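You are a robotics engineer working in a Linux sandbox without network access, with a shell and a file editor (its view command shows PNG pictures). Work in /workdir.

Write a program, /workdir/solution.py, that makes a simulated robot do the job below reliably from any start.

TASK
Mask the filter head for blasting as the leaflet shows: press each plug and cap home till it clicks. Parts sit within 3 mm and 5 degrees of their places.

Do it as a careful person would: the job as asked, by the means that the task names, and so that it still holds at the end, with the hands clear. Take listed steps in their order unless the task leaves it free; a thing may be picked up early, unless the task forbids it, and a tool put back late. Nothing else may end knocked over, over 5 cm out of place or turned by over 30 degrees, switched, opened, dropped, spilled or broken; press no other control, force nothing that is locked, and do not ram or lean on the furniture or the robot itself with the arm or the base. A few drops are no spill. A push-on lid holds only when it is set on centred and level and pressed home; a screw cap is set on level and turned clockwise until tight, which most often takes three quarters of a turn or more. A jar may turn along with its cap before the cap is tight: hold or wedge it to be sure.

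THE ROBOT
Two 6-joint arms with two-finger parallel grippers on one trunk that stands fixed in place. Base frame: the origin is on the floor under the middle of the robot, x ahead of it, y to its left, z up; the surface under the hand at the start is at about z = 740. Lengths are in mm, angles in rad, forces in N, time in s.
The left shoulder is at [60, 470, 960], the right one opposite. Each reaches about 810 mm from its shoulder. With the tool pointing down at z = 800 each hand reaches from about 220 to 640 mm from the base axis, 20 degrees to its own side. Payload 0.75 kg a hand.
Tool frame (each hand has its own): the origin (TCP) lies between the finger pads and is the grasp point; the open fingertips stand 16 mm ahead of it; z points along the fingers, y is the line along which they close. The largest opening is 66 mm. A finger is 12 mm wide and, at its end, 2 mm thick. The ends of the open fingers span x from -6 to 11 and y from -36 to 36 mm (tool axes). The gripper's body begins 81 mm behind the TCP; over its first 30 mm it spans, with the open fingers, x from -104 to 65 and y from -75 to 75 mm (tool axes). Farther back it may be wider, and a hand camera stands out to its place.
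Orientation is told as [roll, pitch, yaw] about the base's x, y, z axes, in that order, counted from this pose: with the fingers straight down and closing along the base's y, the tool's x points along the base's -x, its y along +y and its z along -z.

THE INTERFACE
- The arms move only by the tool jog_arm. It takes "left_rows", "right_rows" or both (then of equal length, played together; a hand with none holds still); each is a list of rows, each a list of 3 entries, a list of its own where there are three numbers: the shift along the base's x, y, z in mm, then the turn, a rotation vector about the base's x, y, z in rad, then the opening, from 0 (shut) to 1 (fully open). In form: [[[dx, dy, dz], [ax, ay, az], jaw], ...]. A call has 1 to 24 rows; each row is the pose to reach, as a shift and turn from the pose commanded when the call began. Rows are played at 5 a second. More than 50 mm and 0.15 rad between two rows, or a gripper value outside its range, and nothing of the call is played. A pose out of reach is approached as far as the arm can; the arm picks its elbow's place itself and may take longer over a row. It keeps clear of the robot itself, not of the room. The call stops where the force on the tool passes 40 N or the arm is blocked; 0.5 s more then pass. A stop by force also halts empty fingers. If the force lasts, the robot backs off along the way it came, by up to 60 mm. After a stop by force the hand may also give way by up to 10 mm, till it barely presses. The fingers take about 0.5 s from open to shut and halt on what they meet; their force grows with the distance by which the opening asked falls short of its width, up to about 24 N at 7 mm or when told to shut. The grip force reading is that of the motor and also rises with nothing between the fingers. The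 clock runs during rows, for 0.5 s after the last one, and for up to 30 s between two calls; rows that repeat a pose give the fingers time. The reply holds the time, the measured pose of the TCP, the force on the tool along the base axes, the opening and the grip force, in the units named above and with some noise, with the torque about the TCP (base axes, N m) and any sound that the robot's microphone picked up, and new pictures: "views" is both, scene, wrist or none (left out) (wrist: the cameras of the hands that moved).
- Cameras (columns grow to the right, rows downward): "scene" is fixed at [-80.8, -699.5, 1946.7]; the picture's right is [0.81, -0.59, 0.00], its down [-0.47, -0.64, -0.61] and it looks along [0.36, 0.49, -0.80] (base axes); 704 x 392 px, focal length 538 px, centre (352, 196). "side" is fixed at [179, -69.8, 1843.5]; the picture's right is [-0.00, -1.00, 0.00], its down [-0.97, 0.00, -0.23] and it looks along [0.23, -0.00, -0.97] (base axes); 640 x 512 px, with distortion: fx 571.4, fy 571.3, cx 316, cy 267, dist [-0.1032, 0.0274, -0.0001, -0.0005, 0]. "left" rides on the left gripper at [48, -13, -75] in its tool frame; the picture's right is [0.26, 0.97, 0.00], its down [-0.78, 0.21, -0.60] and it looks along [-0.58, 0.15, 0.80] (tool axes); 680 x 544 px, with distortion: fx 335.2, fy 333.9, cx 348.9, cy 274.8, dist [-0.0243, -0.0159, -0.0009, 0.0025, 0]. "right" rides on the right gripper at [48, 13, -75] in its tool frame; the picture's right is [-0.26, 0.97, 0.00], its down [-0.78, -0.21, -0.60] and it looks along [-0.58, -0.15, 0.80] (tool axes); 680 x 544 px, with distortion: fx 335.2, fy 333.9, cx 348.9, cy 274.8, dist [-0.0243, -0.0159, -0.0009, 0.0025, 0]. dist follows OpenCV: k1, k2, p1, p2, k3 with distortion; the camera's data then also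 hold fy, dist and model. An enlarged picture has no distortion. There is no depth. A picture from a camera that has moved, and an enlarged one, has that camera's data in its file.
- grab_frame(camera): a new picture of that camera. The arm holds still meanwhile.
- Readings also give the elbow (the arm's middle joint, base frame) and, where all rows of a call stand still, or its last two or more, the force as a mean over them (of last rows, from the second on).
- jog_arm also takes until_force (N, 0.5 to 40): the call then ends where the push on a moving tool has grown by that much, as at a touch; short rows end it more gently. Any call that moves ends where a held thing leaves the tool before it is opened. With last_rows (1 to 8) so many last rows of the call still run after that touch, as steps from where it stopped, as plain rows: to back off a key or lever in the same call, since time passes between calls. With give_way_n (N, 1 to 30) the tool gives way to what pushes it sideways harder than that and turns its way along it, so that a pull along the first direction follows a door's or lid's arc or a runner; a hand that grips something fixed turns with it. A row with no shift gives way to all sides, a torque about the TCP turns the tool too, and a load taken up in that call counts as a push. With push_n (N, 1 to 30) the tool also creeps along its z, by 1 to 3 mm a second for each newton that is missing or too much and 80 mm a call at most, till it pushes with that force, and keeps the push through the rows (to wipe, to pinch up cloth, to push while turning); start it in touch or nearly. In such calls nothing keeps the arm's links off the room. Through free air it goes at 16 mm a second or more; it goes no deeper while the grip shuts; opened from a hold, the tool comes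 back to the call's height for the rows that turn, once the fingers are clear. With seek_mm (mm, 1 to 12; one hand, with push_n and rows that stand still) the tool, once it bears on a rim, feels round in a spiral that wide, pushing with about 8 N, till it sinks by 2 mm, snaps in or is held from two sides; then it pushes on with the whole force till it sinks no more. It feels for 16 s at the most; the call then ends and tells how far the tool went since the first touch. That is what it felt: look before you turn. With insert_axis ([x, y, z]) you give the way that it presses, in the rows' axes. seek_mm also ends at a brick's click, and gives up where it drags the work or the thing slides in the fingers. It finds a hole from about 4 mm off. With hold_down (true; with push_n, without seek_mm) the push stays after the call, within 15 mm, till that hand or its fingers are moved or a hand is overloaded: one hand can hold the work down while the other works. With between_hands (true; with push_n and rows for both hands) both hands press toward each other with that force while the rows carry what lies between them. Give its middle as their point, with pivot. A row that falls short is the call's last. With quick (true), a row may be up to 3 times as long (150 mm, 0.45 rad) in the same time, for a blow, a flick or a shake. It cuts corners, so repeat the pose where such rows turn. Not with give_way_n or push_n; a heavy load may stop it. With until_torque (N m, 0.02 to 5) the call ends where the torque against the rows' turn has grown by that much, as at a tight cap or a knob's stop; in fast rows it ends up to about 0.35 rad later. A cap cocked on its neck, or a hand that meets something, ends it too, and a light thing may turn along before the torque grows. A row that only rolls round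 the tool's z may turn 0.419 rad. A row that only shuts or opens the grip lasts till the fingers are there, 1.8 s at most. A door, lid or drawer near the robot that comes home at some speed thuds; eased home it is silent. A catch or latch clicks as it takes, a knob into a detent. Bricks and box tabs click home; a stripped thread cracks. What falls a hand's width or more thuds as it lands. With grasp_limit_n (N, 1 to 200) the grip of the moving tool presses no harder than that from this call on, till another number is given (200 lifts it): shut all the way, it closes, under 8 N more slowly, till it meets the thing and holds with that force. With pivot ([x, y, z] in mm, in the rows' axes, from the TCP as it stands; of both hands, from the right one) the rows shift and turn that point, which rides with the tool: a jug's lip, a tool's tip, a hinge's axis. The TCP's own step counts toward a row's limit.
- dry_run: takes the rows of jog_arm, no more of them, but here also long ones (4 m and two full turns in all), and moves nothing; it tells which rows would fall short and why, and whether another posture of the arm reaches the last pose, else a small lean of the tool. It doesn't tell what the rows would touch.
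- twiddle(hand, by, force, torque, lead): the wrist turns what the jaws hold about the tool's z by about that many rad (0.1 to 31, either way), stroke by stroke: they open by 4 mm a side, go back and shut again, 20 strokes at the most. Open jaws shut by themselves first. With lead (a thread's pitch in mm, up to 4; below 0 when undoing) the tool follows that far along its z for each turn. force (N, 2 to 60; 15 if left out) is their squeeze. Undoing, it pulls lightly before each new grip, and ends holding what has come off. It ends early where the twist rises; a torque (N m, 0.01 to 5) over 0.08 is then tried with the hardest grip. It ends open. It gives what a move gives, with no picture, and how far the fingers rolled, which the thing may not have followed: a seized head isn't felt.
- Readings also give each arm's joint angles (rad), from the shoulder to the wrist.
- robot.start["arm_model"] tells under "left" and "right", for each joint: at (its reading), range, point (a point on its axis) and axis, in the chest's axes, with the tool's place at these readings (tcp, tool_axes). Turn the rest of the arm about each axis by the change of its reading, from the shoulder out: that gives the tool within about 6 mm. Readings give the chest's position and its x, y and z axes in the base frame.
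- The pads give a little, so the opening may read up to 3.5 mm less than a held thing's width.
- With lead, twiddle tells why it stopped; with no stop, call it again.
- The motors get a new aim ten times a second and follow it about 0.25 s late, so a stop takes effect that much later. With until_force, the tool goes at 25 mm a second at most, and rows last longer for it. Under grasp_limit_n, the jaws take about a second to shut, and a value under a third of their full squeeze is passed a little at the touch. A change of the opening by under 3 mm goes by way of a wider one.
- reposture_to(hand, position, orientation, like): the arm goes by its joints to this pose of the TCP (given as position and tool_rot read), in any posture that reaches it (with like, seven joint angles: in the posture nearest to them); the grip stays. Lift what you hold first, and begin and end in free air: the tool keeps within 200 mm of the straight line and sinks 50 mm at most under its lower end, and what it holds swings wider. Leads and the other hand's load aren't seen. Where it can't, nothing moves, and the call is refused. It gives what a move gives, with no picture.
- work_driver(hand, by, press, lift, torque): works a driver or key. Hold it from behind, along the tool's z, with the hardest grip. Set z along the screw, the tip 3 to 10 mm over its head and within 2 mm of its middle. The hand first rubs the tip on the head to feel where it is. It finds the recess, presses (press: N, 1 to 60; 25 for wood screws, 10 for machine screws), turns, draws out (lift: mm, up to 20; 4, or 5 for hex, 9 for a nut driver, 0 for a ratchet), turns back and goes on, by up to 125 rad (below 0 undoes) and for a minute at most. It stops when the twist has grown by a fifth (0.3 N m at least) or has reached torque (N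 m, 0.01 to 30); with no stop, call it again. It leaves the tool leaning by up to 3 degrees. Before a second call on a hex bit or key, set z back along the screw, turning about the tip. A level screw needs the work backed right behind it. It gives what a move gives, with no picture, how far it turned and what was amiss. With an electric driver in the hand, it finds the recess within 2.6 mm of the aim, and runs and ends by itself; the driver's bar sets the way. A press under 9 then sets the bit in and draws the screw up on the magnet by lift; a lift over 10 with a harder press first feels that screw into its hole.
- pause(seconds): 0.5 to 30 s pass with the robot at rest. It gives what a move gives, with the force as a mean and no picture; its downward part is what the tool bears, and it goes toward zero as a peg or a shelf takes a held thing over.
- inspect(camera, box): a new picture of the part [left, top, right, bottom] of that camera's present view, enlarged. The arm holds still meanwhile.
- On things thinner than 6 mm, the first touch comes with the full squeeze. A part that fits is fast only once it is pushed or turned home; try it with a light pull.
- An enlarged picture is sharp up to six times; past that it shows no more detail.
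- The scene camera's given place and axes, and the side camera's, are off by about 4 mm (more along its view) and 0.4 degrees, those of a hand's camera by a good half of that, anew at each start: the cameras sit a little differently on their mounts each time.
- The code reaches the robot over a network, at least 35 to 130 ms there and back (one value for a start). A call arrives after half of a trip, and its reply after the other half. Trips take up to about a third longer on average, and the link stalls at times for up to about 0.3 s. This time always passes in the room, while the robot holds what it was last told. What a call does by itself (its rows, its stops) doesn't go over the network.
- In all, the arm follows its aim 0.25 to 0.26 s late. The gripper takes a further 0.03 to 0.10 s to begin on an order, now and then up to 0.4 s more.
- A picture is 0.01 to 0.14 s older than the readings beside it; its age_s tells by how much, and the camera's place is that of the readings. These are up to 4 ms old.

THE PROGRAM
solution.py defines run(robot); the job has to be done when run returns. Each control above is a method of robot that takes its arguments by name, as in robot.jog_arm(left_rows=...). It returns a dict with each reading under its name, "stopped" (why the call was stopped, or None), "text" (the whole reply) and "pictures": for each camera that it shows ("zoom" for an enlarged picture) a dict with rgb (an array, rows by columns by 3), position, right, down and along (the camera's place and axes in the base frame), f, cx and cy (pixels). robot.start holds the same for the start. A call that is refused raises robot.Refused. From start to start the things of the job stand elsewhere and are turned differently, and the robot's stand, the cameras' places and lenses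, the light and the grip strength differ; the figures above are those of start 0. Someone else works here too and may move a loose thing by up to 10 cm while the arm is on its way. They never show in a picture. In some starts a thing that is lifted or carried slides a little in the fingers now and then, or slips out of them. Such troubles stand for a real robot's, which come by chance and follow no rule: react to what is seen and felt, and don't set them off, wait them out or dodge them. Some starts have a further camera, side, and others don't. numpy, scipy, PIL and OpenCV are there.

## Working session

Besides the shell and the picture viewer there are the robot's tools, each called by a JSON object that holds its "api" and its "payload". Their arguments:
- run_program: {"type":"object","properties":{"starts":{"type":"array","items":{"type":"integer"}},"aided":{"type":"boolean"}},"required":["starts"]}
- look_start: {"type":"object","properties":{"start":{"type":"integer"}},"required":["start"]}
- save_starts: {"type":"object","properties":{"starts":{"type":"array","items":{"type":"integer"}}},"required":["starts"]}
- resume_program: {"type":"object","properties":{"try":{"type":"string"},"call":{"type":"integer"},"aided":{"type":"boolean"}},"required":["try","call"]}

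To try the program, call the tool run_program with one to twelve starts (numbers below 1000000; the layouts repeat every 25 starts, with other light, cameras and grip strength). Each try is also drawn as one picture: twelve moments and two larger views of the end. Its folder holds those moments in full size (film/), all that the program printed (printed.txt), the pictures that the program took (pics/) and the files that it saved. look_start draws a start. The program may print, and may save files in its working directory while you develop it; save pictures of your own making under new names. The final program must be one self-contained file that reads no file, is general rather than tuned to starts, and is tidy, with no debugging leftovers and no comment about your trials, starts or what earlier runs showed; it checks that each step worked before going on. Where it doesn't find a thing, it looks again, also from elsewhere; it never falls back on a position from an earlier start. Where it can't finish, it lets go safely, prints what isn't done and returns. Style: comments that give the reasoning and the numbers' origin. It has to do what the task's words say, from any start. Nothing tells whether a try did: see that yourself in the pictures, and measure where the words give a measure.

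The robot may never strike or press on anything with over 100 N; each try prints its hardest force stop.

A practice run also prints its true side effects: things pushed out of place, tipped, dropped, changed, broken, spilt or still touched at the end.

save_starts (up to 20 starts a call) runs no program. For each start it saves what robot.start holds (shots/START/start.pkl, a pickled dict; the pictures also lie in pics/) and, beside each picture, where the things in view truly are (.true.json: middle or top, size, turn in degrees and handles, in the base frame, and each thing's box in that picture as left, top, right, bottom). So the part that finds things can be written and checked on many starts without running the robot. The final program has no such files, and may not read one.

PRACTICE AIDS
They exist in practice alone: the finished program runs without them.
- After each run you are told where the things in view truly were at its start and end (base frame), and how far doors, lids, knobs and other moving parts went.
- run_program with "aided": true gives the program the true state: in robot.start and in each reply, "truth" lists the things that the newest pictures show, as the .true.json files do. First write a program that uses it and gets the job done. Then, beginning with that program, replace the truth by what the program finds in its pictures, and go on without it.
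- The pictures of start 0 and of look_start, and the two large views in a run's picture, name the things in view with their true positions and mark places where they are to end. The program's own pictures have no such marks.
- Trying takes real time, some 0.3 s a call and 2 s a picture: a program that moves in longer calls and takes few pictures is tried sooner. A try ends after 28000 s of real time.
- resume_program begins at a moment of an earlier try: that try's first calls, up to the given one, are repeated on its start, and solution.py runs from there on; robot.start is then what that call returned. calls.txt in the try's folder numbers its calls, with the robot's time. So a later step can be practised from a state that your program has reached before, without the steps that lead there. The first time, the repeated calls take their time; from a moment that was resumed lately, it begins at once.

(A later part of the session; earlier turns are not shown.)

{"api": "run_program", "payload": {"starts": [0,3], "aided": true}}

```text
start 0: the program ran to its end; ended at 682 s after 418 calls; force stops 0; side effects: none; picture: runs/017_start0/film.png
truly, at the start (base frame, mm): filter head middle [455.0, -17.0, 761.0], turned 171.0 degrees; yellow spigot cap middle [586.0, -255.0, 750.0], turned 173.0 degrees; blue masking plug middle [548.0, 365.0, 756.0], turned 63.0 degrees; blue masking plug middle [360.0, 178.0, 756.0], turned -175.0 degrees; green masking plug middle [377.0, 285.0, 756.0], turned -27.0 degrees; green masking plug middle [637.0, 336.0, 756.0], turned -76.0 degrees; green masking plug middle [673.0, 257.0, 756.0], turned 12.0 degrees; orange masking plug middle [619.0, -91.0, 756.0], turned -23.0 degrees; orange masking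 plug middle [670.0, 116.0, 756.0], turned 106.0 degrees; red stud cap middle [517.0, -142.0, 752.0], turned 88.0 degrees; red stud cap middle [470.0, -519.0, 752.0], turned 52.0 degrees; red stud cap middle [555.0, -418.0, 752.0], turned -112.0 degrees; red stud cap middle [417.0, -260.0, 752.0], turned -158.0 degrees; plug block middle [536.0, 232.0, 749.0], turned -90.0 degrees
truly, at the end (base frame, mm): filter head middle [455.0, -17.0, 761.0], turned 171.0 degrees; yellow spigot cap middle [455.0, -17.0, 777.0], turned -167.0 degrees; blue masking plug middle [528.0, -28.0, 781.0], turned 76.0 degrees; blue masking plug middle [382.0, -5.0, 781.0], turned 116.0 degrees; green masking plug middle [399.0, -62.0, 781.0], turned -107.0 degrees; green masking plug middle [446.0, -74.0, 781.0], turned -99.0 degrees; green masking plug middle [494.0, -78.0, 781.0], turned -22.0 degrees; orange masking plug middle [434.0, 42.0, 781.0], turned 2.0 degrees; orange masking plug middle [493.0, 33.0, 781.0], turned 18.0 degrees; red stud cap middle [565.0, 24.0, 777.0], turned 162.0 degrees; red stud cap middle [546.0, -90.0, 777.0], turned 43.0 degrees; red stud cap middle [363.0, 57.0, 777.0], turned -72.0 degrees; red stud cap middle [345.0, -58.0, 777.0], turned -178.0 degrees; plug block middle [536.0, 232.0, 749.0], turned -90.0 degrees
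red stud cap: it doesn't enter its seat

start 3: the program crashed; ended at 331 s after 181 calls; force stops 0; side effects: mk green1 is still touched; picture: runs/017_start3/film.png
truly, at the start (base frame, mm): filter head middle [495.0, -150.0, 761.0], turned -90.0 degrees; yellow spigot cap middle [442.0, -471.0, 750.0], turned 149.0 degrees; blue masking plug middle [623.0, -13.0, 756.0], turned 129.0 degrees; blue masking plug middle [502.0, 303.0, 756.0], turned 155.0 degrees; green masking plug middle [328.0, -46.0, 756.0], turned 152.0 degrees; green masking plug middle [634.0, 45.0, 756.0], turned -130.0 degrees; green masking plug middle [629.0, -121.0, 756.0], turned -167.0 degrees; orange masking plug middle [330.0, -132.0, 756.0], turned -113.0 degrees; orange masking plug middle [340.0, -183.0, 756.0], turned -18.0 degrees; red stud cap middle [483.0, -312.0, 752.0], turned 158.0 degrees; red stud cap middle [556.0, -319.0, 752.0], turned 2.0 degrees; red stud cap middle [589.0, -404.0, 752.0], turned 97.0 degrees; red stud cap middle [361.0, -281.0, 752.0], turned 28.0 degrees; plug block middle [486.0, 131.0, 749.0], turned -90.0 degrees
truly, at the end (base frame, mm): filter head middle [495.0, -150.0, 761.0], turned -90.0 degrees; yellow spigot cap middle [495.0, -150.0, 777.0], turned 110.0 degrees; blue masking plug middle [495.0, -224.0, 781.0], turned -138.0 degrees; blue masking plug middle [495.0, -76.0, 781.0], turned 79.0 degrees; green masking plug middle [549.0, -102.0, 781.0], turned 94.0 degrees; green masking plug middle [242.0, -110.0, 806.0], turned -128.0 degrees; green masking plug middle [659.0, -54.0, 752.0], turned -114.0 degrees; orange masking plug middle [330.0, -132.0, 756.0], turned -113.0 degrees; orange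 masking plug middle [340.0, -183.0, 756.0], turned -18.0 degrees; red stud cap middle [483.0, -312.0, 752.0], turned 158.0 degrees; red stud cap middle [556.0, -319.0, 752.0], turned 2.0 degrees; red stud cap middle [589.0, -404.0, 752.0], turned 97.0 degrees; red stud cap middle [361.0, -281.0, 752.0], turned 28.0 degrees; plug block middle [486.0, 131.0, 749.0], turned -90.0 degrees
blue plug: it has moved
blue plug: it isn't where it was seen
green plug: the fingers have missed it
green plug: no way to take it as it lies
green plug: it isn't where it was seen
green plug: something is in the hand's way
Traceback (most recent call last):
  File "solution.py", line 1157, in run
    self.advance(kind)
    ~~~~~~~~~~~~^^^^^^
  File "solution.py", line 1512, in g
    r=f(*a,**k)
  File "solution.py", line 1183, in advance
    self.set_down([move.goal.pose])
    ~~~~~~~~~~~~~^^^^^^^^^^^^^^^^^^
  File "solution.py", line 1512, in g
    r=f(*a,**k)
  File "solution.py", line 1366, in set_down
    arm.settle(shifted(tool, UP * 8), 1.5)
    ~~~~~~~~~~^^^^^^^^^^^^^^^^^^^^^^^^^^^^
  File "solution.py", line 742, in settle
    miss = self.alight(pose)
  File "solution.py", line 1512, in g
    r=f(*a,**k)
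  File "solution.py", line 736, in alight
    raise Trouble("something is in the hand's way")
<run_path>.Trouble: something is in the hand's way

During handling of the above exception, another exception occurred:

Traceback (most recent call last):
  File "solution.py", line 1557, in run
    try: _run(Spy(robot))
         ~~~~^^^^^^^^^^^^
  File "solution.py", line 1490, in run
    Job(robot).run()
    ~~~~~~~~~~~~~~^^
  File "solution.py", line 1160, in run
    self.recover()
    ~~~~~~~~~~~~^^
  File "solution.py", line 1512, in g
    r=f(*a,**k)
  File "solution.py", line 1193, in recover
    self.set_down([frame(p) for p in self.bench.free_places(self.load.kind)])
    ~~~~~~~~~~~~~^^^^^^^^^^^^^^^^^^^^^^^^^^^^^^^^^^^^^^^^^^^^^^^^^^^^^^^^^^^^
  File "solution.py", line 1512, in g
    r=f(*a,**k)
  File "solution.py", line 1366, in set_down
    arm.settle(shifted(tool, UP * 8), 1.5)
    ~~~~~~~~~~^^^^^^^^^^^^^^^^^^^^^^^^^^^^
  File "solution.py", line 742, in settle
    miss = self.alight(pose)
  File "solution.py", line 1512, in g
    r=f(*a,**k)
  File "solution.py", line 736, in alight
    raise Trouble("something is in the hand's way")
<run_path>.Trouble: something is in the hand's way
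```

```bash
cd /workdir && for d in $(ls -d runs/* | tail -2); do echo $d; grep -E "PRINT|STOP|HEARD|real s|Error|press" $d/log.txt | cut -c1-200 | tr -s ' ' | tr '\n' ';'; echo; done; head -40 $d/log.txt | cut -c1-250
```

```text
runs/017_start0
28 press = None 26.1 True 10;53 press = None 25.0 True 4;78 press = None 24.9 True 6;103 press = None 25.2 True 6;127 press = None 24.2 True 4;155 press = None 24.5 False 14;162 press = None 25.6 True 1;187 press = None 24.8 True 4;221 press = None 24.6 False 14;228 press = None 26.1 True 1;255 press = None 25.2 True 6;282 press = None 24.1 True 6;309 press = None 25.1 True 6;375 PRINT red stud cap: it doesn't enter its seat;413 press = None 24.9 True 6;418 real s 878.0;
runs/017_start3
29 press = None 26.0 True 6;39 PRINT blue plug: it has moved;46 PRINT blue plug: it isn't where it was seen;75 press = None 25.2 True 4;101 press = None 24.6 True 4;130 press = None 24.8 True 4;144 PRINT green plug: the fingers have missed it;152 PRINT green plug: no way to take it as it lies;160 PRINT green plug: it isn't where it was seen;178 PRINT green plug: something is in the hand's way;181 real s 390.6;
2 > advance yellow spigot cap
4   find_head = True Fit<493.0 -148.9 733.6 t1.6> 964 0.85
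4   survey = None head <493.6 -148.9 740.0 t0.0> block <476.0 132.0 740.0 t0.0> leaf <696.0 -240.0 740.0 t0.0> (y<439.6 -468.8 740.0 t0.0> b<771.3 -615.3 740.0 t0.0> b<618.3 -12.5 740.0 t0.0> b<498.2 300.5 740.0 t0.0> g<630.1 45.4 740.0 t0.0> g<625.3
4   route = Move 0.6 right <439.9 -468.6 763.5 t165.0> q[-0.1 0.4 2.1 0.5 0.4 -1.2] -> (0, 0) <493.6 -148.9 766.0 t0.0>
6   follow_part = Fit<441.4 -473.0 738.4 t2.2> 158 0.93
6   route = Move 0.1 right <436.8 -466.9 763.4 t165.0> q[-0.1 0.4 2.1 0.5 0.5 -1.4] -> (0, 0) <493.6 -148.9 766.0 t0.0>
6 > pick y<436.8 -467.2 740.0 t0.5> <436.8 -466.9 763.4 t165.0>
8   alight = [ 1.3 -1.3 0.7]
9   follow_part = Fit<437.6 -465.8 740.5 t0.6> 161 0.93
10   alight = [-0.6 0.7 -0.2]
14   follow_part = Fit<436.0 -466.0 810.0 t0.6> 122 0.92
14   see_load = None <5.9 -0.2 22.5 t165.3> 45.4
14 > fit (0 0)
16   see_head = True Fit<490.0 -147.0 739.9 t1.3> 304 0.91
18   alight = [-1.7 -1. -3.1]
19   see_head = True Fit<488.0 -142.9 739.7 t0.1> 252 0.88
19   follow_part = Fit<486.6 -144.1 783.2 t0.8> 115 0.87
20   alight = [1.2 1.1 2.4]
21   alight = [-1.6 -0.4 -1. ]
22   alight = [ 0.8 0.3 -0. ]
29   press = None 26.0 True 6
32   see_head = True Fit<487.9 -142.9 740.2 t0.0> 434 0.93
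32   follow_part = Fit<488.5 -142.9 765.0 t0.1> 148 0.85
32 > advance blue plug
32   route = Move 1.2 left <497.5 304.5 774.8 t145.0> q[-0.1 0.6 1.8 -0.9 0.7 2. ] -> (-74, 0) <489.0 -68.9 765.0 t0.0>
35   follow_part = Fit<510.2 299.2 745.3 t0.8> 110 0.88
35   route = Move 0.6 left <504.0 300.0 775.0 t145.0> q[-0.6 0.6 1.8 1. 0.7 -1.9] -> (-74, 0) <489.0 -68.9 765.0 t0.0>
35 > pick b<507.4 302.0 740.1 t0.1> <504.0 300.0 775.0 t145.0>
38   alight = [-0.1 0.3 -0.2]
39   follow_part = Fit<506.0 302.2 739.4 t0.2> 1 0.01
39 PRINT blue plug: it has moved
39 > recover
43   find_head = True Fit<493.1 -148.9 733.3 t1.4> 852 0.87
43   survey = None head <493.6 -148.9 740.0 t0.0> block <476.0 132.0 740.0 t0.0> leaf <696.0 -240.0 740.0 t0.0> (b<507.4 302.0 740.1 t0.1> b<771.2 -615.3 740.0 t0.0> b<618.3 -12.5 740.0 t0.0> g<630.1 45.5 740.0 t0.0> g<625.3 -119.6 740.0 t0.0> g<325.
43 > advance blue plug
43   route = Move 2.7 right <765.3 -614.3 774.0 t135.0> q[-0.2 1.2 0.8 0.1 0.4 -0.1] -> (-74, 0) <493.6 -74.9 765.0 t0.0>
46 PRINT blue plug: it isn't where it was seen
46 > recover
51   find_head = True Fit<493.1 -148.9 733.3 t1.4> 852 0.87
51   survey = None head <493.6 -148.9 740.0 t0.0> block <476.0 132.0 740.0 t0.0> leaf <696.0 -240.0 740.0 t0.0> (b<507.4 302.0 740.1 t0.1> b<618.3 -12.5 740.0 t0.0> g<630.0 45.5 740.0 t0.0> g<625.3 -119.6 740.0 t0.0> g<325.7 -45.6 740.0 t0.0> o<328.1
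```

```bash
cd /workdir && wc -l src/*.py && cat src/p1_geom.py
```

```text
  222 src/p1_geom.py
  330 src/p2_vision.py
  253 src/p3_arm.py
  228 src/p4_survey.py
   95 src/p5_plan.py
  362 src/p6_job.py
 1490 total
"""Mask the filter head as the leaflet shows.

Order: the yellow spigot cap, 2 blue, 3 green and 2 orange plugs, 4 red stud caps.

The fixed cameras tell roughly where things are. The arms' readings are some
millimetres and degrees off, so every grasp and insertion is aimed with the hand's
camera: models of the part and of the head are laid onto the edges in its pictures.
Lengths are in mm, angles in rad, poses are 4 x 4 matrices.
"""
from copy import copy
from dataclasses import dataclass
from itertools import product

import cv2
import numpy as np
from scipy.optimize import linear_sum_assignment
from scipy.spatial import ConvexHull
from scipy.spatial.transform import Rotation

BENCH = 740.0  # height of the work surface, from the robot's description
UP = np.array([0.0, 0.0, 1.0])
DOWN = np.diag([-1.0, 1.0, -1.0])  # the tool's axes at roll = pitch = yaw = 0
DEG = np.pi / 180
inv, norm = np.linalg.inv, np.linalg.norm


# ---------------------------------------------------------------- geometry

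def turn(vector):
    return cv2.Rodrigues(np.asarray(vector, float))[0]


def turn_of(matrix):
    return Rotation.from_matrix(matrix[:3, :3]).as_rotvec()


def unit(v):
    return v / np.maximum(norm(v, axis=-1, keepdims=True), 1e-12)


def angle(a, b):
    return np.arctan2(norm(np.cross(a, b)), np.dot(a, b))


def between(a, b):
    """The smallest turn that takes direction a to direction b."""
    axis = np.cross(a, b)
    if norm(axis) < 1e-9:
        axis = np.cross(a, [0.6, 0.8, 0.0])
    return turn(unit(axis) * angle(a, b))


def about(axis, a):
    """Turns by the angles `a` about the y (1) or z (2) axis."""
    i, j = (axis + 1) % 3, (axis + 2) % 3
    m = np.zeros(np.shape(a) + (3, 3))
    m[..., axis, axis] = 1
    m[..., i, i] = m[..., j, j] = np.cos(a)
    m[..., j, i], m[..., i, j] = np.sin(a), -np.sin(a)
    return m


def frame(origin=(0, 0, 0), axes=np.eye(3)):
    pose = np.eye(4)
    pose[:3, :3], pose[:3, 3] = axes, origin
    return pose


def place(pose, points):
    """Points given in a pose's frame, in the outer frame; also for many poses."""
    origin = pose[:3, 3] if pose.ndim == 2 else pose[..., None, :3, 3]
    return np.asarray(points, float) @ np.swapaxes(pose[..., :3, :3], -1, -2) + origin


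def shifted(pose, shift):
    return frame(shift) @ pose


def ramp(value, easy, hard):
    """A cost: 0 up to `easy`, 1 at `hard`, then steep, and endless 30 % beyond."""
    x = np.clip((value - easy) / (hard - easy), 0, 2)
    return np.where(x < 1.3, np.maximum(x ** 2, x ** 10), np.inf)


def ring(count):
    a = np.arange(count) * 2 * np.pi / count
    return np.column_stack([np.cos(a), np.sin(a), np.zeros(count)])


# ---------------------------------------------------------------- the things
# Sizes are measured in enlarged pictures. The head's frame lies on the bench under
# its spigot, x along its length, y toward the row of three ports.

PLATE = (122.0, 78.0, 18.0, 22.0)  # half length, half width, corner radius, height
BLOCK = (103.5, 61.0, 1.0, 18.0)  # the white plug block, likewise
LEAFLET = (210.0, 96.0, 265.0)  # half width, how far its top leans back, height
PORT_TOP, SPIGOT_TOP, STUD_TOP = 35.0, 41.0, 43.0


@dataclass(frozen=True, eq=False)
class Kind:
    """A sort of part. Its frame lies in the middle of its foot, z along its axis."""
    name: str
    hues: tuple  # lowest, usual and highest hue of its pixels, in degrees
    profile: tuple  # convex pieces, each as (height, radius) pairs
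    grip_z: tuple  # height at which the pads take it, from its top and from its foot
    seats: tuple  # its places on the head
    entry_z: float  # height of its foot in the head's frame where it starts to engage
    home_z: float  # and where it is home
    port: tuple = ()  # a plug's port: inner and outer radius

    @property
    def height(self):
        return self.profile[-1][-1][0]

    @property
    def radius(self):
        return max(r for piece in self.profile for _, r in piece)

    @property
    def opening(self):
        """The fingers pass it with 6.5 mm to spare on each side."""
        return 2 * self.radius + 13

    @property
    def pieces(self):
        return [np.vstack([ring(48) * r + UP * z for z, r in piece]) for piece in self.profile]

    @property
    def rests(self):
        """The poses in which it can stand or lie on a level at z = 0, upright first."""
        section = [(side * r, z) for piece in self.profile for z, r in piece for side in (1, -1)]
        hull, poses = ConvexHull(section), []
        for (a, b), (nr, nz, offset) in zip(hull.points[hull.simplices], hull.equations):
            if nr > -1e-9 and norm(a - b) > 6:
                axes = about(1, np.arccos(np.clip(-nz, -1, 1)))
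                poses.append(frame([-axes[0, 2] * self.height / 2, 0, -offset], axes))
        return sorted(poses, key=lambda pose: -pose[2, 2])

    def width_at(self, z):
        return 2 * np.interp(z, *np.vstack(self.profile).T)


def plug(shank, flange, knob):
    return (((0, shank - 1.7), (1.7, shank), (11, shank)),
            ((11, flange), (14, flange)),
            ((14, knob), (31, knob), (32, knob - 1)))


def cap(radius, height):
    return (((0, radius), (height - 2, radius), (height, radius - 2)),)


YELLOW = Kind("yellow spigot cap", (38, 52, 75), cap(23.5, 21), (11, 10), ((0, 0),), SPIGOT_TOP, 26)
BLUE = Kind("blue plug", (195, 222, 250), plug(12.7, 17.5, 10.6), (23, 4),
            ((74, 0), (-74, 0)), PORT_TOP, 25, (12.85, 18.65))
GREEN = Kind("green plug", (95, 132, 170), plug(8.15, 12.5, 7.8), (23, 4),
             ((48, 54), (0, 58), (-48, 54)), PORT_TOP, 25, (8.35, 13.65))
ORANGE = Kind("orange plug", (14, 23, 38), plug(5.2, 9.5, 6.3), (23, 4),
              ((30, -55), (-30, -55)), PORT_TOP, 25, (5.35, 10.6))
RED = Kind("red stud cap", (-20, 2, 14), cap(8, 24), (15, 9),
           ((102, 58), (102, -58), (-102, 58), (-102, -58)), STUD_TOP, 25)
KINDS = (YELLOW, BLUE, GREEN, ORANGE, RED)  # in the leaflet's order


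@dataclass(eq=False)
class Part:
    kind: Kind
    pose: np.ndarray
    examined: bool = False  # seen from near by, not just as a patch of colour
    failures: int = 0

    @property
    def middle(self):
        return place(self.pose, UP * self.kind.height / 2)

    @property
    def tilt(self):
        return angle(self.pose[:3, 2], UP)


def rounded_rectangle(half_x, half_y, corner, step):
    """Points on the outline and their outward normals."""
    points, normals = [], []
    for n in ring(4 * max(1, round(corner / 2))):
        points.append(n * corner + np.sign(n.round(6)) * [half_x - corner, half_y - corner, 0])
        normals.append(n)
    for side in (1, -1):
        for x in np.arange(corner - half_x, half_x - corner, step):
            points.append([x, side * half_y, 0])
            normals.append([0, side, 0])
        for y in np.arange(corner - half_y, half_y - corner, step):
            points.append([side * half_x, y, 0])
            normals.append([side, 0, 0])
    return np.array(points, float), np.array(normals, float)


def finger(opening, side, back):
    """Corners of a finger's section `back` mm behind its tip, in the tool's frame.

    In order: inner far, inner near (the camera's side), outer near, outer far.
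    The slopes are read from the fingers' outline in the hand cameras.
    """
    far, near = -1.5 - 0.355 * back, 8.5 + 0.191 * back
    inner, outer = opening / 2 + 0.096 * back, opening / 2 + 1.8 + 0.463 * back
    return np.array([[x, side * y, 16 - back] for x, y in
                     ((far, inner), (near, inner), (near, outer), (far, outer))])


def gripper_points(opening):
    """Points on the gripper's hull, in the tool's frame."""
    points = [finger(opening, side, back) for side in (1, -1) for back in (0, 7, 15, 25, 40, 60)]
    for side in (1, -1):
        points += [[[x, side * y, z] for x, y, z in (
            (36, opening / 2 + 30, -55), (-25, opening / 2 + 30, -45),  # the fingers' roots
            (35, 75, -81), (-35, 75, -81), (-35, 40, -81),  # their rail
            (58, 28, -66), (66, 28, -81), (66, 28, -105),  # the hand's camera
            (-82, 25, -92), (-104, 25, -98), (-104, 25, -140),  # the bracket opposite
            (45, 45, -150), (45, 45, -200), (-45, 45, -200))]]  # the wrist
    return np.vstack(points)
```

```bash
cd /workdir && cat src/p2_vision.py
```

```text
# ---------------------------------------------------------------- pictures

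def disc(radius):
    return cv2.getStructuringElement(cv2.MORPH_ELLIPSE, (2 * radius + 1,) * 2)


def grown(mask, radius):
    return cv2.dilate(mask.astype(np.uint8), disc(radius)) > 0


def sample(image, uv):
    uv = uv.astype(np.float32)
    return cv2.remap(image, uv[..., 0], uv[..., 1], cv2.INTER_LINEAR,
                     borderMode=cv2.BORDER_REPLICATE)


def directions(image, faint):
    """The way to the brighter side at each pixel, of length 1 on any clear edge."""
    slope = np.dstack([cv2.Sobel(image, cv2.CV_32F, 1, 0), cv2.Sobel(image, cv2.CV_32F, 0, 1)]) / 8
    return slope / np.sqrt((slope ** 2).sum(2, keepdims=True) + np.float32(faint ** 2))


class Picture:
    """An undistorted, white-balanced picture and its camera's pose."""

    def __init__(self, data):
        self.lens = np.array([[data["f"], 0, data["cx"]],
                              [0, data.get("fy", data["f"]), data["cy"]], [0, 0, 1.0]])
        u, _, v = np.linalg.svd(np.column_stack([data["right"], data["down"], data["along"]]))
        self.pose = frame(data["position"], u @ v)
        rgb = np.asarray(data["rgb"], np.float32)
        self.size = np.array(rgb.shape[1::-1])
        shown = np.ones(self.size[::-1], np.float32)
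        if "dist" in data:
            rgb, shown = (cv2.undistort(a, self.lens, np.array(data["dist"], float))
                          for a in (rgb, shown))
        self.hidden = grown(np.pad(shown[1:-1, 1:-1], 1) < 0.99, 2)  # where an edge tells nothing
        rgb = cv2.GaussianBlur(rgb, (0, 0), 0.7)
        # Bench, head and wall are grey, so the tint of the duller pixels is the camera's.
        some = rgb[::4, ::4].reshape(-1, 3)
        some = some[(some.min(1) > 50) & (some.max(1) < 245) & (some.min(1) > 0.72 * some.max(1))]
        if len(some) > 200:
            rgb /= np.median(some / some.mean(1, keepdims=True), 0)
        self.grey = rgb.mean(2) / 255
        hue, saturation, value = cv2.split(cv2.cvtColor(rgb / 255, cv2.COLOR_RGB2HSV))
        self.hue = (hue + 60) % 360 - 60
        self.chroma = saturation * value
        self.coloured = (saturation > 0.3) & (self.chroma > 0.06)  # grey things stay under 0.22

    @property
    def eye(self):
        return self.pose[:3, 3]

    def depth(self, points):
        return (points - self.eye) @ self.pose[:3, 2]

    def pixels(self, points):
        c = (points - self.eye) @ self.pose[:3, :3]
        return c[..., :2] / np.maximum(c[..., 2:], 1.0) * self.lens.diagonal()[:2] + self.lens[:2, 2]

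    def ray(self, uv):
        return unit(self.pose[:3, :3] @ inv(self.lens) @ [uv[0], uv[1], 1.0])

    def on_level(self, uv, z):
        ray = self.ray(uv)
        return self.eye + ray * (z - self.eye[2]) / min(ray[2], -0.02)

    def shows(self, uv):
        u, v = np.clip(np.round(uv), 0, self.size - 1).astype(int).T
        return ~self.hidden[v, u]

    def cover(self, pieces):
        """The pixels covered by convex bodies, each given by its corners."""
        mask = np.zeros(self.grey.shape, np.uint8)
        for corners in pieces:
            if self.depth(corners).min() > 2:
                uv = np.round(self.pixels(corners) * 8).astype(np.int32)
                cv2.fillConvexPoly(mask, cv2.convexHull(uv), 1, shift=3)
        return mask > 0

    def without(self, mask):
        """The same picture with more of it hidden."""
        other = copy(self)
        other.hidden = self.hidden | mask
        return other

    def patches(self, kind):
        return self.coloured & (self.hue >= kind.hues[0]) & (self.hue < kind.hues[2])

    def silhouette(self, kind):
        """1 on parts of this kind, 0 elsewhere, graded at the rim for sub-pixel edges."""
        mask = self.patches(kind)
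        chroma = self.chroma * grown(mask, 2) * (mask | ~self.coloured)
        graded = chroma / np.maximum(cv2.dilate(chroma, disc(2)), 0.06)
        return cv2.GaussianBlur(np.where(grown(~mask, 2), graded, 1).astype(np.float32), (0, 0), 0.7)


# ---------------------------------------------------------------- laying models onto edges

def find_edges(image, uv, across, signed, reach, faint):
    """Offset in pixels from each point to the likeliest edge, and how clear that is."""
    steps = np.arange(-reach - 1, reach + 1.01, 0.5 if reach < 8 else 1.0)
    line = uv[:, None] + steps[:, None] * across[:, None]
    along = across[:, None, ::-1] * [1, -1]
    profile = sum(sample(image, line + k * along) for k in (-1.5, 0, 1.5)) / 3
    slope = np.gradient(profile, steps, axis=1)
    slope = np.where(signed[:, None], np.maximum(slope, 0), abs(slope))
    before, here, after = slope[:, :-2], slope[:, 1:-1], slope[:, 2:]
    merit = ((here > before) & (here >= after)) * np.sqrt(here) * np.exp(-(steps[1:-1] / reach) ** 2)
    best = np.arange(len(uv)), merit.argmax(1)
    fine = 0.5 * (before - after)[best] / np.minimum((before - 2 * here + after)[best], -1e-9)
    clear = here[best] ** 2 * (merit[best] > 0)
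    offset = steps[1:-1][best[1]] + np.clip(fine, -1, 1) * (steps[1] - steps[0])
    return offset, clear / (clear + faint ** 2)


@dataclass
class Fit:
    pose: np.ndarray
    hits: float = 0.0  # how many of the model's points lie on an edge
    share: float = 0.0  # the same, as a share of those in view


def align(pic, image, edges, pose, reaches, spread, faint, guess=None, near=1.0):
    """Move `pose` until the model's edges lie on the image's (robust Gauss-Newton).

    edges(eye) gives the points, tangents and signedness of the edges seen from `eye`,
    in the model's frame; walking along a tangent, the brighter side is on the left.
    `spread` (mm, rad) is how far the pose may be from `guess`; `reaches` are the
    search widths in pixels, round by round.
    """
    guess = pose if guess is None else guess
    prior = np.repeat(np.asarray(spread, float), 3) ** -2
    fit = Fit(pose)
    for reach in reaches:
        points, tangents, signed = edges(place(inv(pose), pic.eye))
        points = place(pose, points)
        seen = (pic.depth(points) > 10) & pic.shows(pic.pixels(points))
        if seen.sum() < 12:
            return Fit(pose)
        points, signed = points[seen], signed[seen]
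        # The plane through the eye and an edge: only motion along its normal shows.
        normals = np.cross(tangents[seen] @ pose[:3, :3].T, points - pic.eye)
        normals /= np.maximum(norm(normals @ pic.pose[:3, :2], axis=1, keepdims=True), 1e-9)
        offset, clear = find_edges(image, pic.pixels(points), normals @ pic.pose[:3, :2],
                                   signed, reach, faint)
        gain = normals * (pic.lens[0, 0] / pic.depth(points))[:, None]
        rows = np.hstack([gain, np.cross(points - pose[:3, 3], gain)])
        astray = np.r_[pose[:3, 3] - guess[:3, 3], turn_of(pose[:3, :3] @ guess[:3, :3].T)]
        step, noise = np.zeros(6), max(1.0, 0.3 * reach)
        for scale in (1.0, 0.6, 0.4, 0.3, 0.3):
            weight = clear / (1 + ((offset - rows @ step) / (scale * reach)) ** 2) ** 2 / noise ** 2
            step = np.linalg.solve(rows.T @ (weight[:, None] * rows) + np.diag(prior),
                                   rows.T @ (weight * offset) - prior * astray)
        pose = frame(pose[:3, 3] + step[:3], turn(step[3:]) @ pose[:3, :3])
        hits = float(clear @ (abs(offset - rows @ step) < near))
        fit = Fit(pose, hits, hits / len(points))
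    return fit


def finger_edges(opening):
    """The open fingers' outline near their tips, as the hand's camera sees it."""
    points, tangents = [], []
    for side in (1, -1):
        tip = finger(opening, side, 0)
        corners = [finger(opening, side, 40)[0], *tip[:3], finger(opening, side, 30)[2]]
        for a, b, count in zip(corners, corners[1:], (20, 8, 1, 20)):
            points += list(np.linspace(a, b, count + 2)[1:-1])
            tangents += [side * (b - a)] * count
    return lambda eye: (np.array(points), np.array(tangents), np.ones(len(points), bool))


# ---------------------------------------------------------------- seeing the head

PLATE_OUTLINE = rounded_rectangle(*PLATE[:3], step=5)


def head_edges(eye):
    """The head's edges that can be seen from `eye`."""
    found, posts = [], []

    def add(points, outward, brighter, keep=None):
        """brighter: 1 inside the edge, -1 outside, 0 either (on bright metal)."""
        keep = slice(None) if keep is None else keep
        tangents = np.cross(UP, outward) * (brighter or 1)
        found.append((points[keep], tangents[keep], np.full(len(points), brighter != 0)[keep]))

    def circle(xy, radius, z, brighter, front=False):
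        outward = ring(4 * int(np.clip(radius, 6, 14)))
        points = np.array([*xy, z]) + radius * outward
        add(points, outward, brighter, ((eye - points) * outward).sum(1) > 0 if front else None)

    def post(xy, radius, top, brighter):
        circle(xy, radius, top, brighter, front=True)  # its far rim is grey on grey
        circle(xy, radius, PLATE[3], -1, front=True)
        posts.append((xy, radius, top))

    for kind in (BLUE, GREEN, ORANGE):
        for xy in kind.seats:
            circle(xy, kind.port[0], PORT_TOP, -1)
            post(xy, kind.port[1], PORT_TOP, 1)
    post((0, 0), 26, 26, 0)  # the spigot's collar, then its face and its bore
    circle((0, 0), 17.2, SPIGOT_TOP, 0)
    circle((0, 0), 11.9, SPIGOT_TOP, -1)
    posts.append(((0, 0), 19, SPIGOT_TOP - 2))
    for xy in RED.seats:
        post(xy, 9, 25, 0)  # a stud's washer, then its tip
        circle(xy, 2.9, STUD_TOP, 1)
        posts.append((xy, 3.6, STUD_TOP - 1))
    # The plate's edge has a 1 mm chamfer: its lower line shows where it faces the eye.
    outline, outward = PLATE_OUTLINE
    points = outline + UP * (PLATE[3] - 1) - 0.2 * outward
    away = ((eye - points) * (outward + UP)).sum(1) < 0
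    add(points + away[:, None] * (UP - outward), outward, 1)

    points, tangents, signed = (np.concatenate(a) for a in zip(*found))
    sight, seen = eye - points, np.ones(len(points), bool)
    for xy, radius, top in posts:
        to_post, below = xy - points[:, :2], np.maximum(top - points[:, 2], 0) / sight[:, 2]
        t = np.clip((to_post * sight[:, :2]).sum(1) / (sight[:, :2] ** 2).sum(1), 0, below)
        seen &= (below <= 0) | (norm(to_post - t[:, None] * sight[:, :2], axis=1) > radius - 0.02)
    return points[seen], tangents[seen], signed[seen]


def follow_head(pic, pose, reaches=(10, 10, 7, 5, 3, 2, 2)):
    """Fit the head from a pose that is right within a few pixels."""
    pic = pic.without(grown(pic.coloured, 3))  # parts hide what lies behind them
    return align(pic, pic.grey, head_edges, pose, reaches, (30, 0.2), faint=0.008)


def search_head(pic, pose, around, reach=110):
    """Fit the head from a rough pose: slide its edges over the picture, then refine.

    It is also tried a little nearer, farther and turned about the point `around`.
    """
    shrink, margin = 3, reach // 3
    field = directions(pic.grey, 0.008) * ~(pic.hidden | grown(pic.coloured, 3))[..., None]
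    field = cv2.GaussianBlur(field, (0, 0), 3.5)[::shrink, ::shrink]
    field = np.pad(field, ((2 * margin,) * 2, (2 * margin,) * 2, (0, 0)))
    sight, tries = unit(around - pic.eye), []
    for nearer in (-0.12, -0.06, 0, 0.06, 0.12):
        for yaw in (-0.14, -0.07, 0, 0.07, 0.14):
            pivot = around + sight * nearer * min(norm(around - pic.eye), 200)
            trial = frame(pivot, turn(UP * yaw)) @ frame(-around) @ pose
            points, tangents, signed = head_edges(place(inv(trial), pic.eye))
            points = place(trial, points)
            across = unit(np.cross(tangents @ trial[:3, :3].T, points - pic.eye) @ pic.pose[:3, :2])
            stamp = np.zeros(field[2 * margin:, 2 * margin:].shape, np.float32)
            u, v = np.round(pic.pixels(points) / shrink).astype(int).T + margin
            keep = signed & (u >= 0) & (v >= 0) & (u < stamp.shape[1]) & (v < stamp.shape[0])
            stamp[v[keep], u[keep]] = across[keep]
            _, score, _, at = cv2.minMaxLoc(cv2.matchTemplate(field, stamp, cv2.TM_CCORR))
            uv = pic.pixels(pivot)
            swing = between(pic.ray(uv), pic.ray(uv + shrink * (np.array(at) - margin)))
            tries.append((score, shifted(trial, (swing - np.eye(3)) @ (pivot - pic.eye))))
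    tries.sort(key=lambda t: -t[0])
    fits = [follow_head(pic, trial, (16, 16, 12, 10, 8, 6, 4, 3, 2, 2)) for _, trial in tries[:5]]
    return max(fits, key=lambda fit: fit.hits)


# ---------------------------------------------------------------- seeing a part

def part_edges(kind):
    """A part's outline: the hulls of its pieces, less what lies inside another piece."""
    pieces, spacing = kind.pieces, (kind.height + 2 * kind.radius) / 70

    def edges(eye):
        view = between(UP, UP * kind.height / 2 - eye)

        def flat(points):
            c = (points - eye) @ view
            return (norm(eye) * c[:, :2] / c[:, 2:]).astype(np.float32)

        hulls = [piece[cv2.convexHull(flat(piece), returnPoints=False)[::-1, 0]] for piece in pieces]
        points, tangents = [], []
        for hull in hulls:
            sides = np.roll(hull, -1, 0) - hull
            lengths = norm(np.roll(flat(hull), -1, 0) - flat(hull), axis=1)
            ends = np.cumsum(lengths)
            s = np.arange(spacing / 2, ends[-1], spacing)
            i = np.minimum(np.searchsorted(ends, s), len(ends) - 1)
            mine = hull[i] + sides[i] * (1 - (ends[i] - s) / lengths[i])[:, None]
            free = np.ones(len(mine), bool)
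            for other in (flat(h) for h in hulls if h is not hull):
                outward = unit((np.roll(other, -1, 0) - other)[:, ::-1] * [-1, 1])
                free &= (flat(mine) @ outward.T - (other * outward).sum(1)).max(1) > 0.15
            points.append(mine[free])
            tangents.append(sides[i][free])
        points = np.vstack(points)
        return points, np.vstack(tangents), np.ones(len(points), bool)

    return edges


def follow_part(pic, kind, poses, spread, reach=4.0):
    """The best fit of a part's outline, from each of `poses`, `reach` mm off at most."""
    image, edges, fits = pic.silhouette(kind), part_edges(kind), []
    pic = pic.without(grown(cv2.erode(np.uint8(pic.coloured & ~pic.patches(kind)), disc(2)), 4))
    for pose in poses:
        scale = pic.lens[0, 0] / max(pic.depth(pose[:3, 3]), 40)  # pixels per mm
        reaches = np.maximum(scale * np.r_[reach * np.array([1, 1, 0.7, 0.5]), 1.4, 1, 0.7, 0.7], 2)
        # The knobs' flutes are 0.5 mm deep, so an outline is good to half of that.
        fits.append(align(pic, image, edges, pose, reaches, spread, 0.08, near=max(0.8, 0.3 * scale)))
    return max(fits, key=lambda fit: fit.hits * fit.share)


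def search_part(pic, kind, grounds):
    """Fit a part that stands or lies near one of the points `grounds`."""
    mine, pieces, tries = pic.patches(kind), kind.pieces, []
    margin = round(16 * pic.lens[0, 0] / max(pic.depth(grounds[0]), 60))
    votes = np.where(mine, 1, -1) * ~(pic.hidden | pic.coloured & ~mine)
    votes = np.pad(votes.astype(np.float32), margin)
    for ground, rest in product(grounds, kind.rests):
        for yaw in np.arange(0, 360 if abs(rest[2, 2]) < 0.99 else 1, 20) * DEG:
            pose = frame(ground, about(2, yaw)) @ rest
            stamp = pic.cover([place(pose, piece) for piece in pieces]).astype(np.uint8)
            u, v, w, h = cv2.boundingRect(stamp)
            if w:
                _, score, _, at = cv2.minMaxLoc(cv2.matchTemplate(
                    votes[v:v + h + 2 * margin, u:u + w + 2 * margin],
                    stamp[v:v + h, u:u + w].astype(np.float32), cv2.TM_CCORR))
                middle = place(pose, UP * kind.height / 2)
                found = pic.on_level(pic.pixels(middle) + at - margin, middle[2])
                tries.append((score, shifted(pose, found - middle)))
    tries.sort(key=lambda t: -t[0])
    if not tries:
        return Fit(frame(grounds[0]))
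    return follow_part(pic, kind, [pose for _, pose in tries[:6]], (8, 0.2))
```

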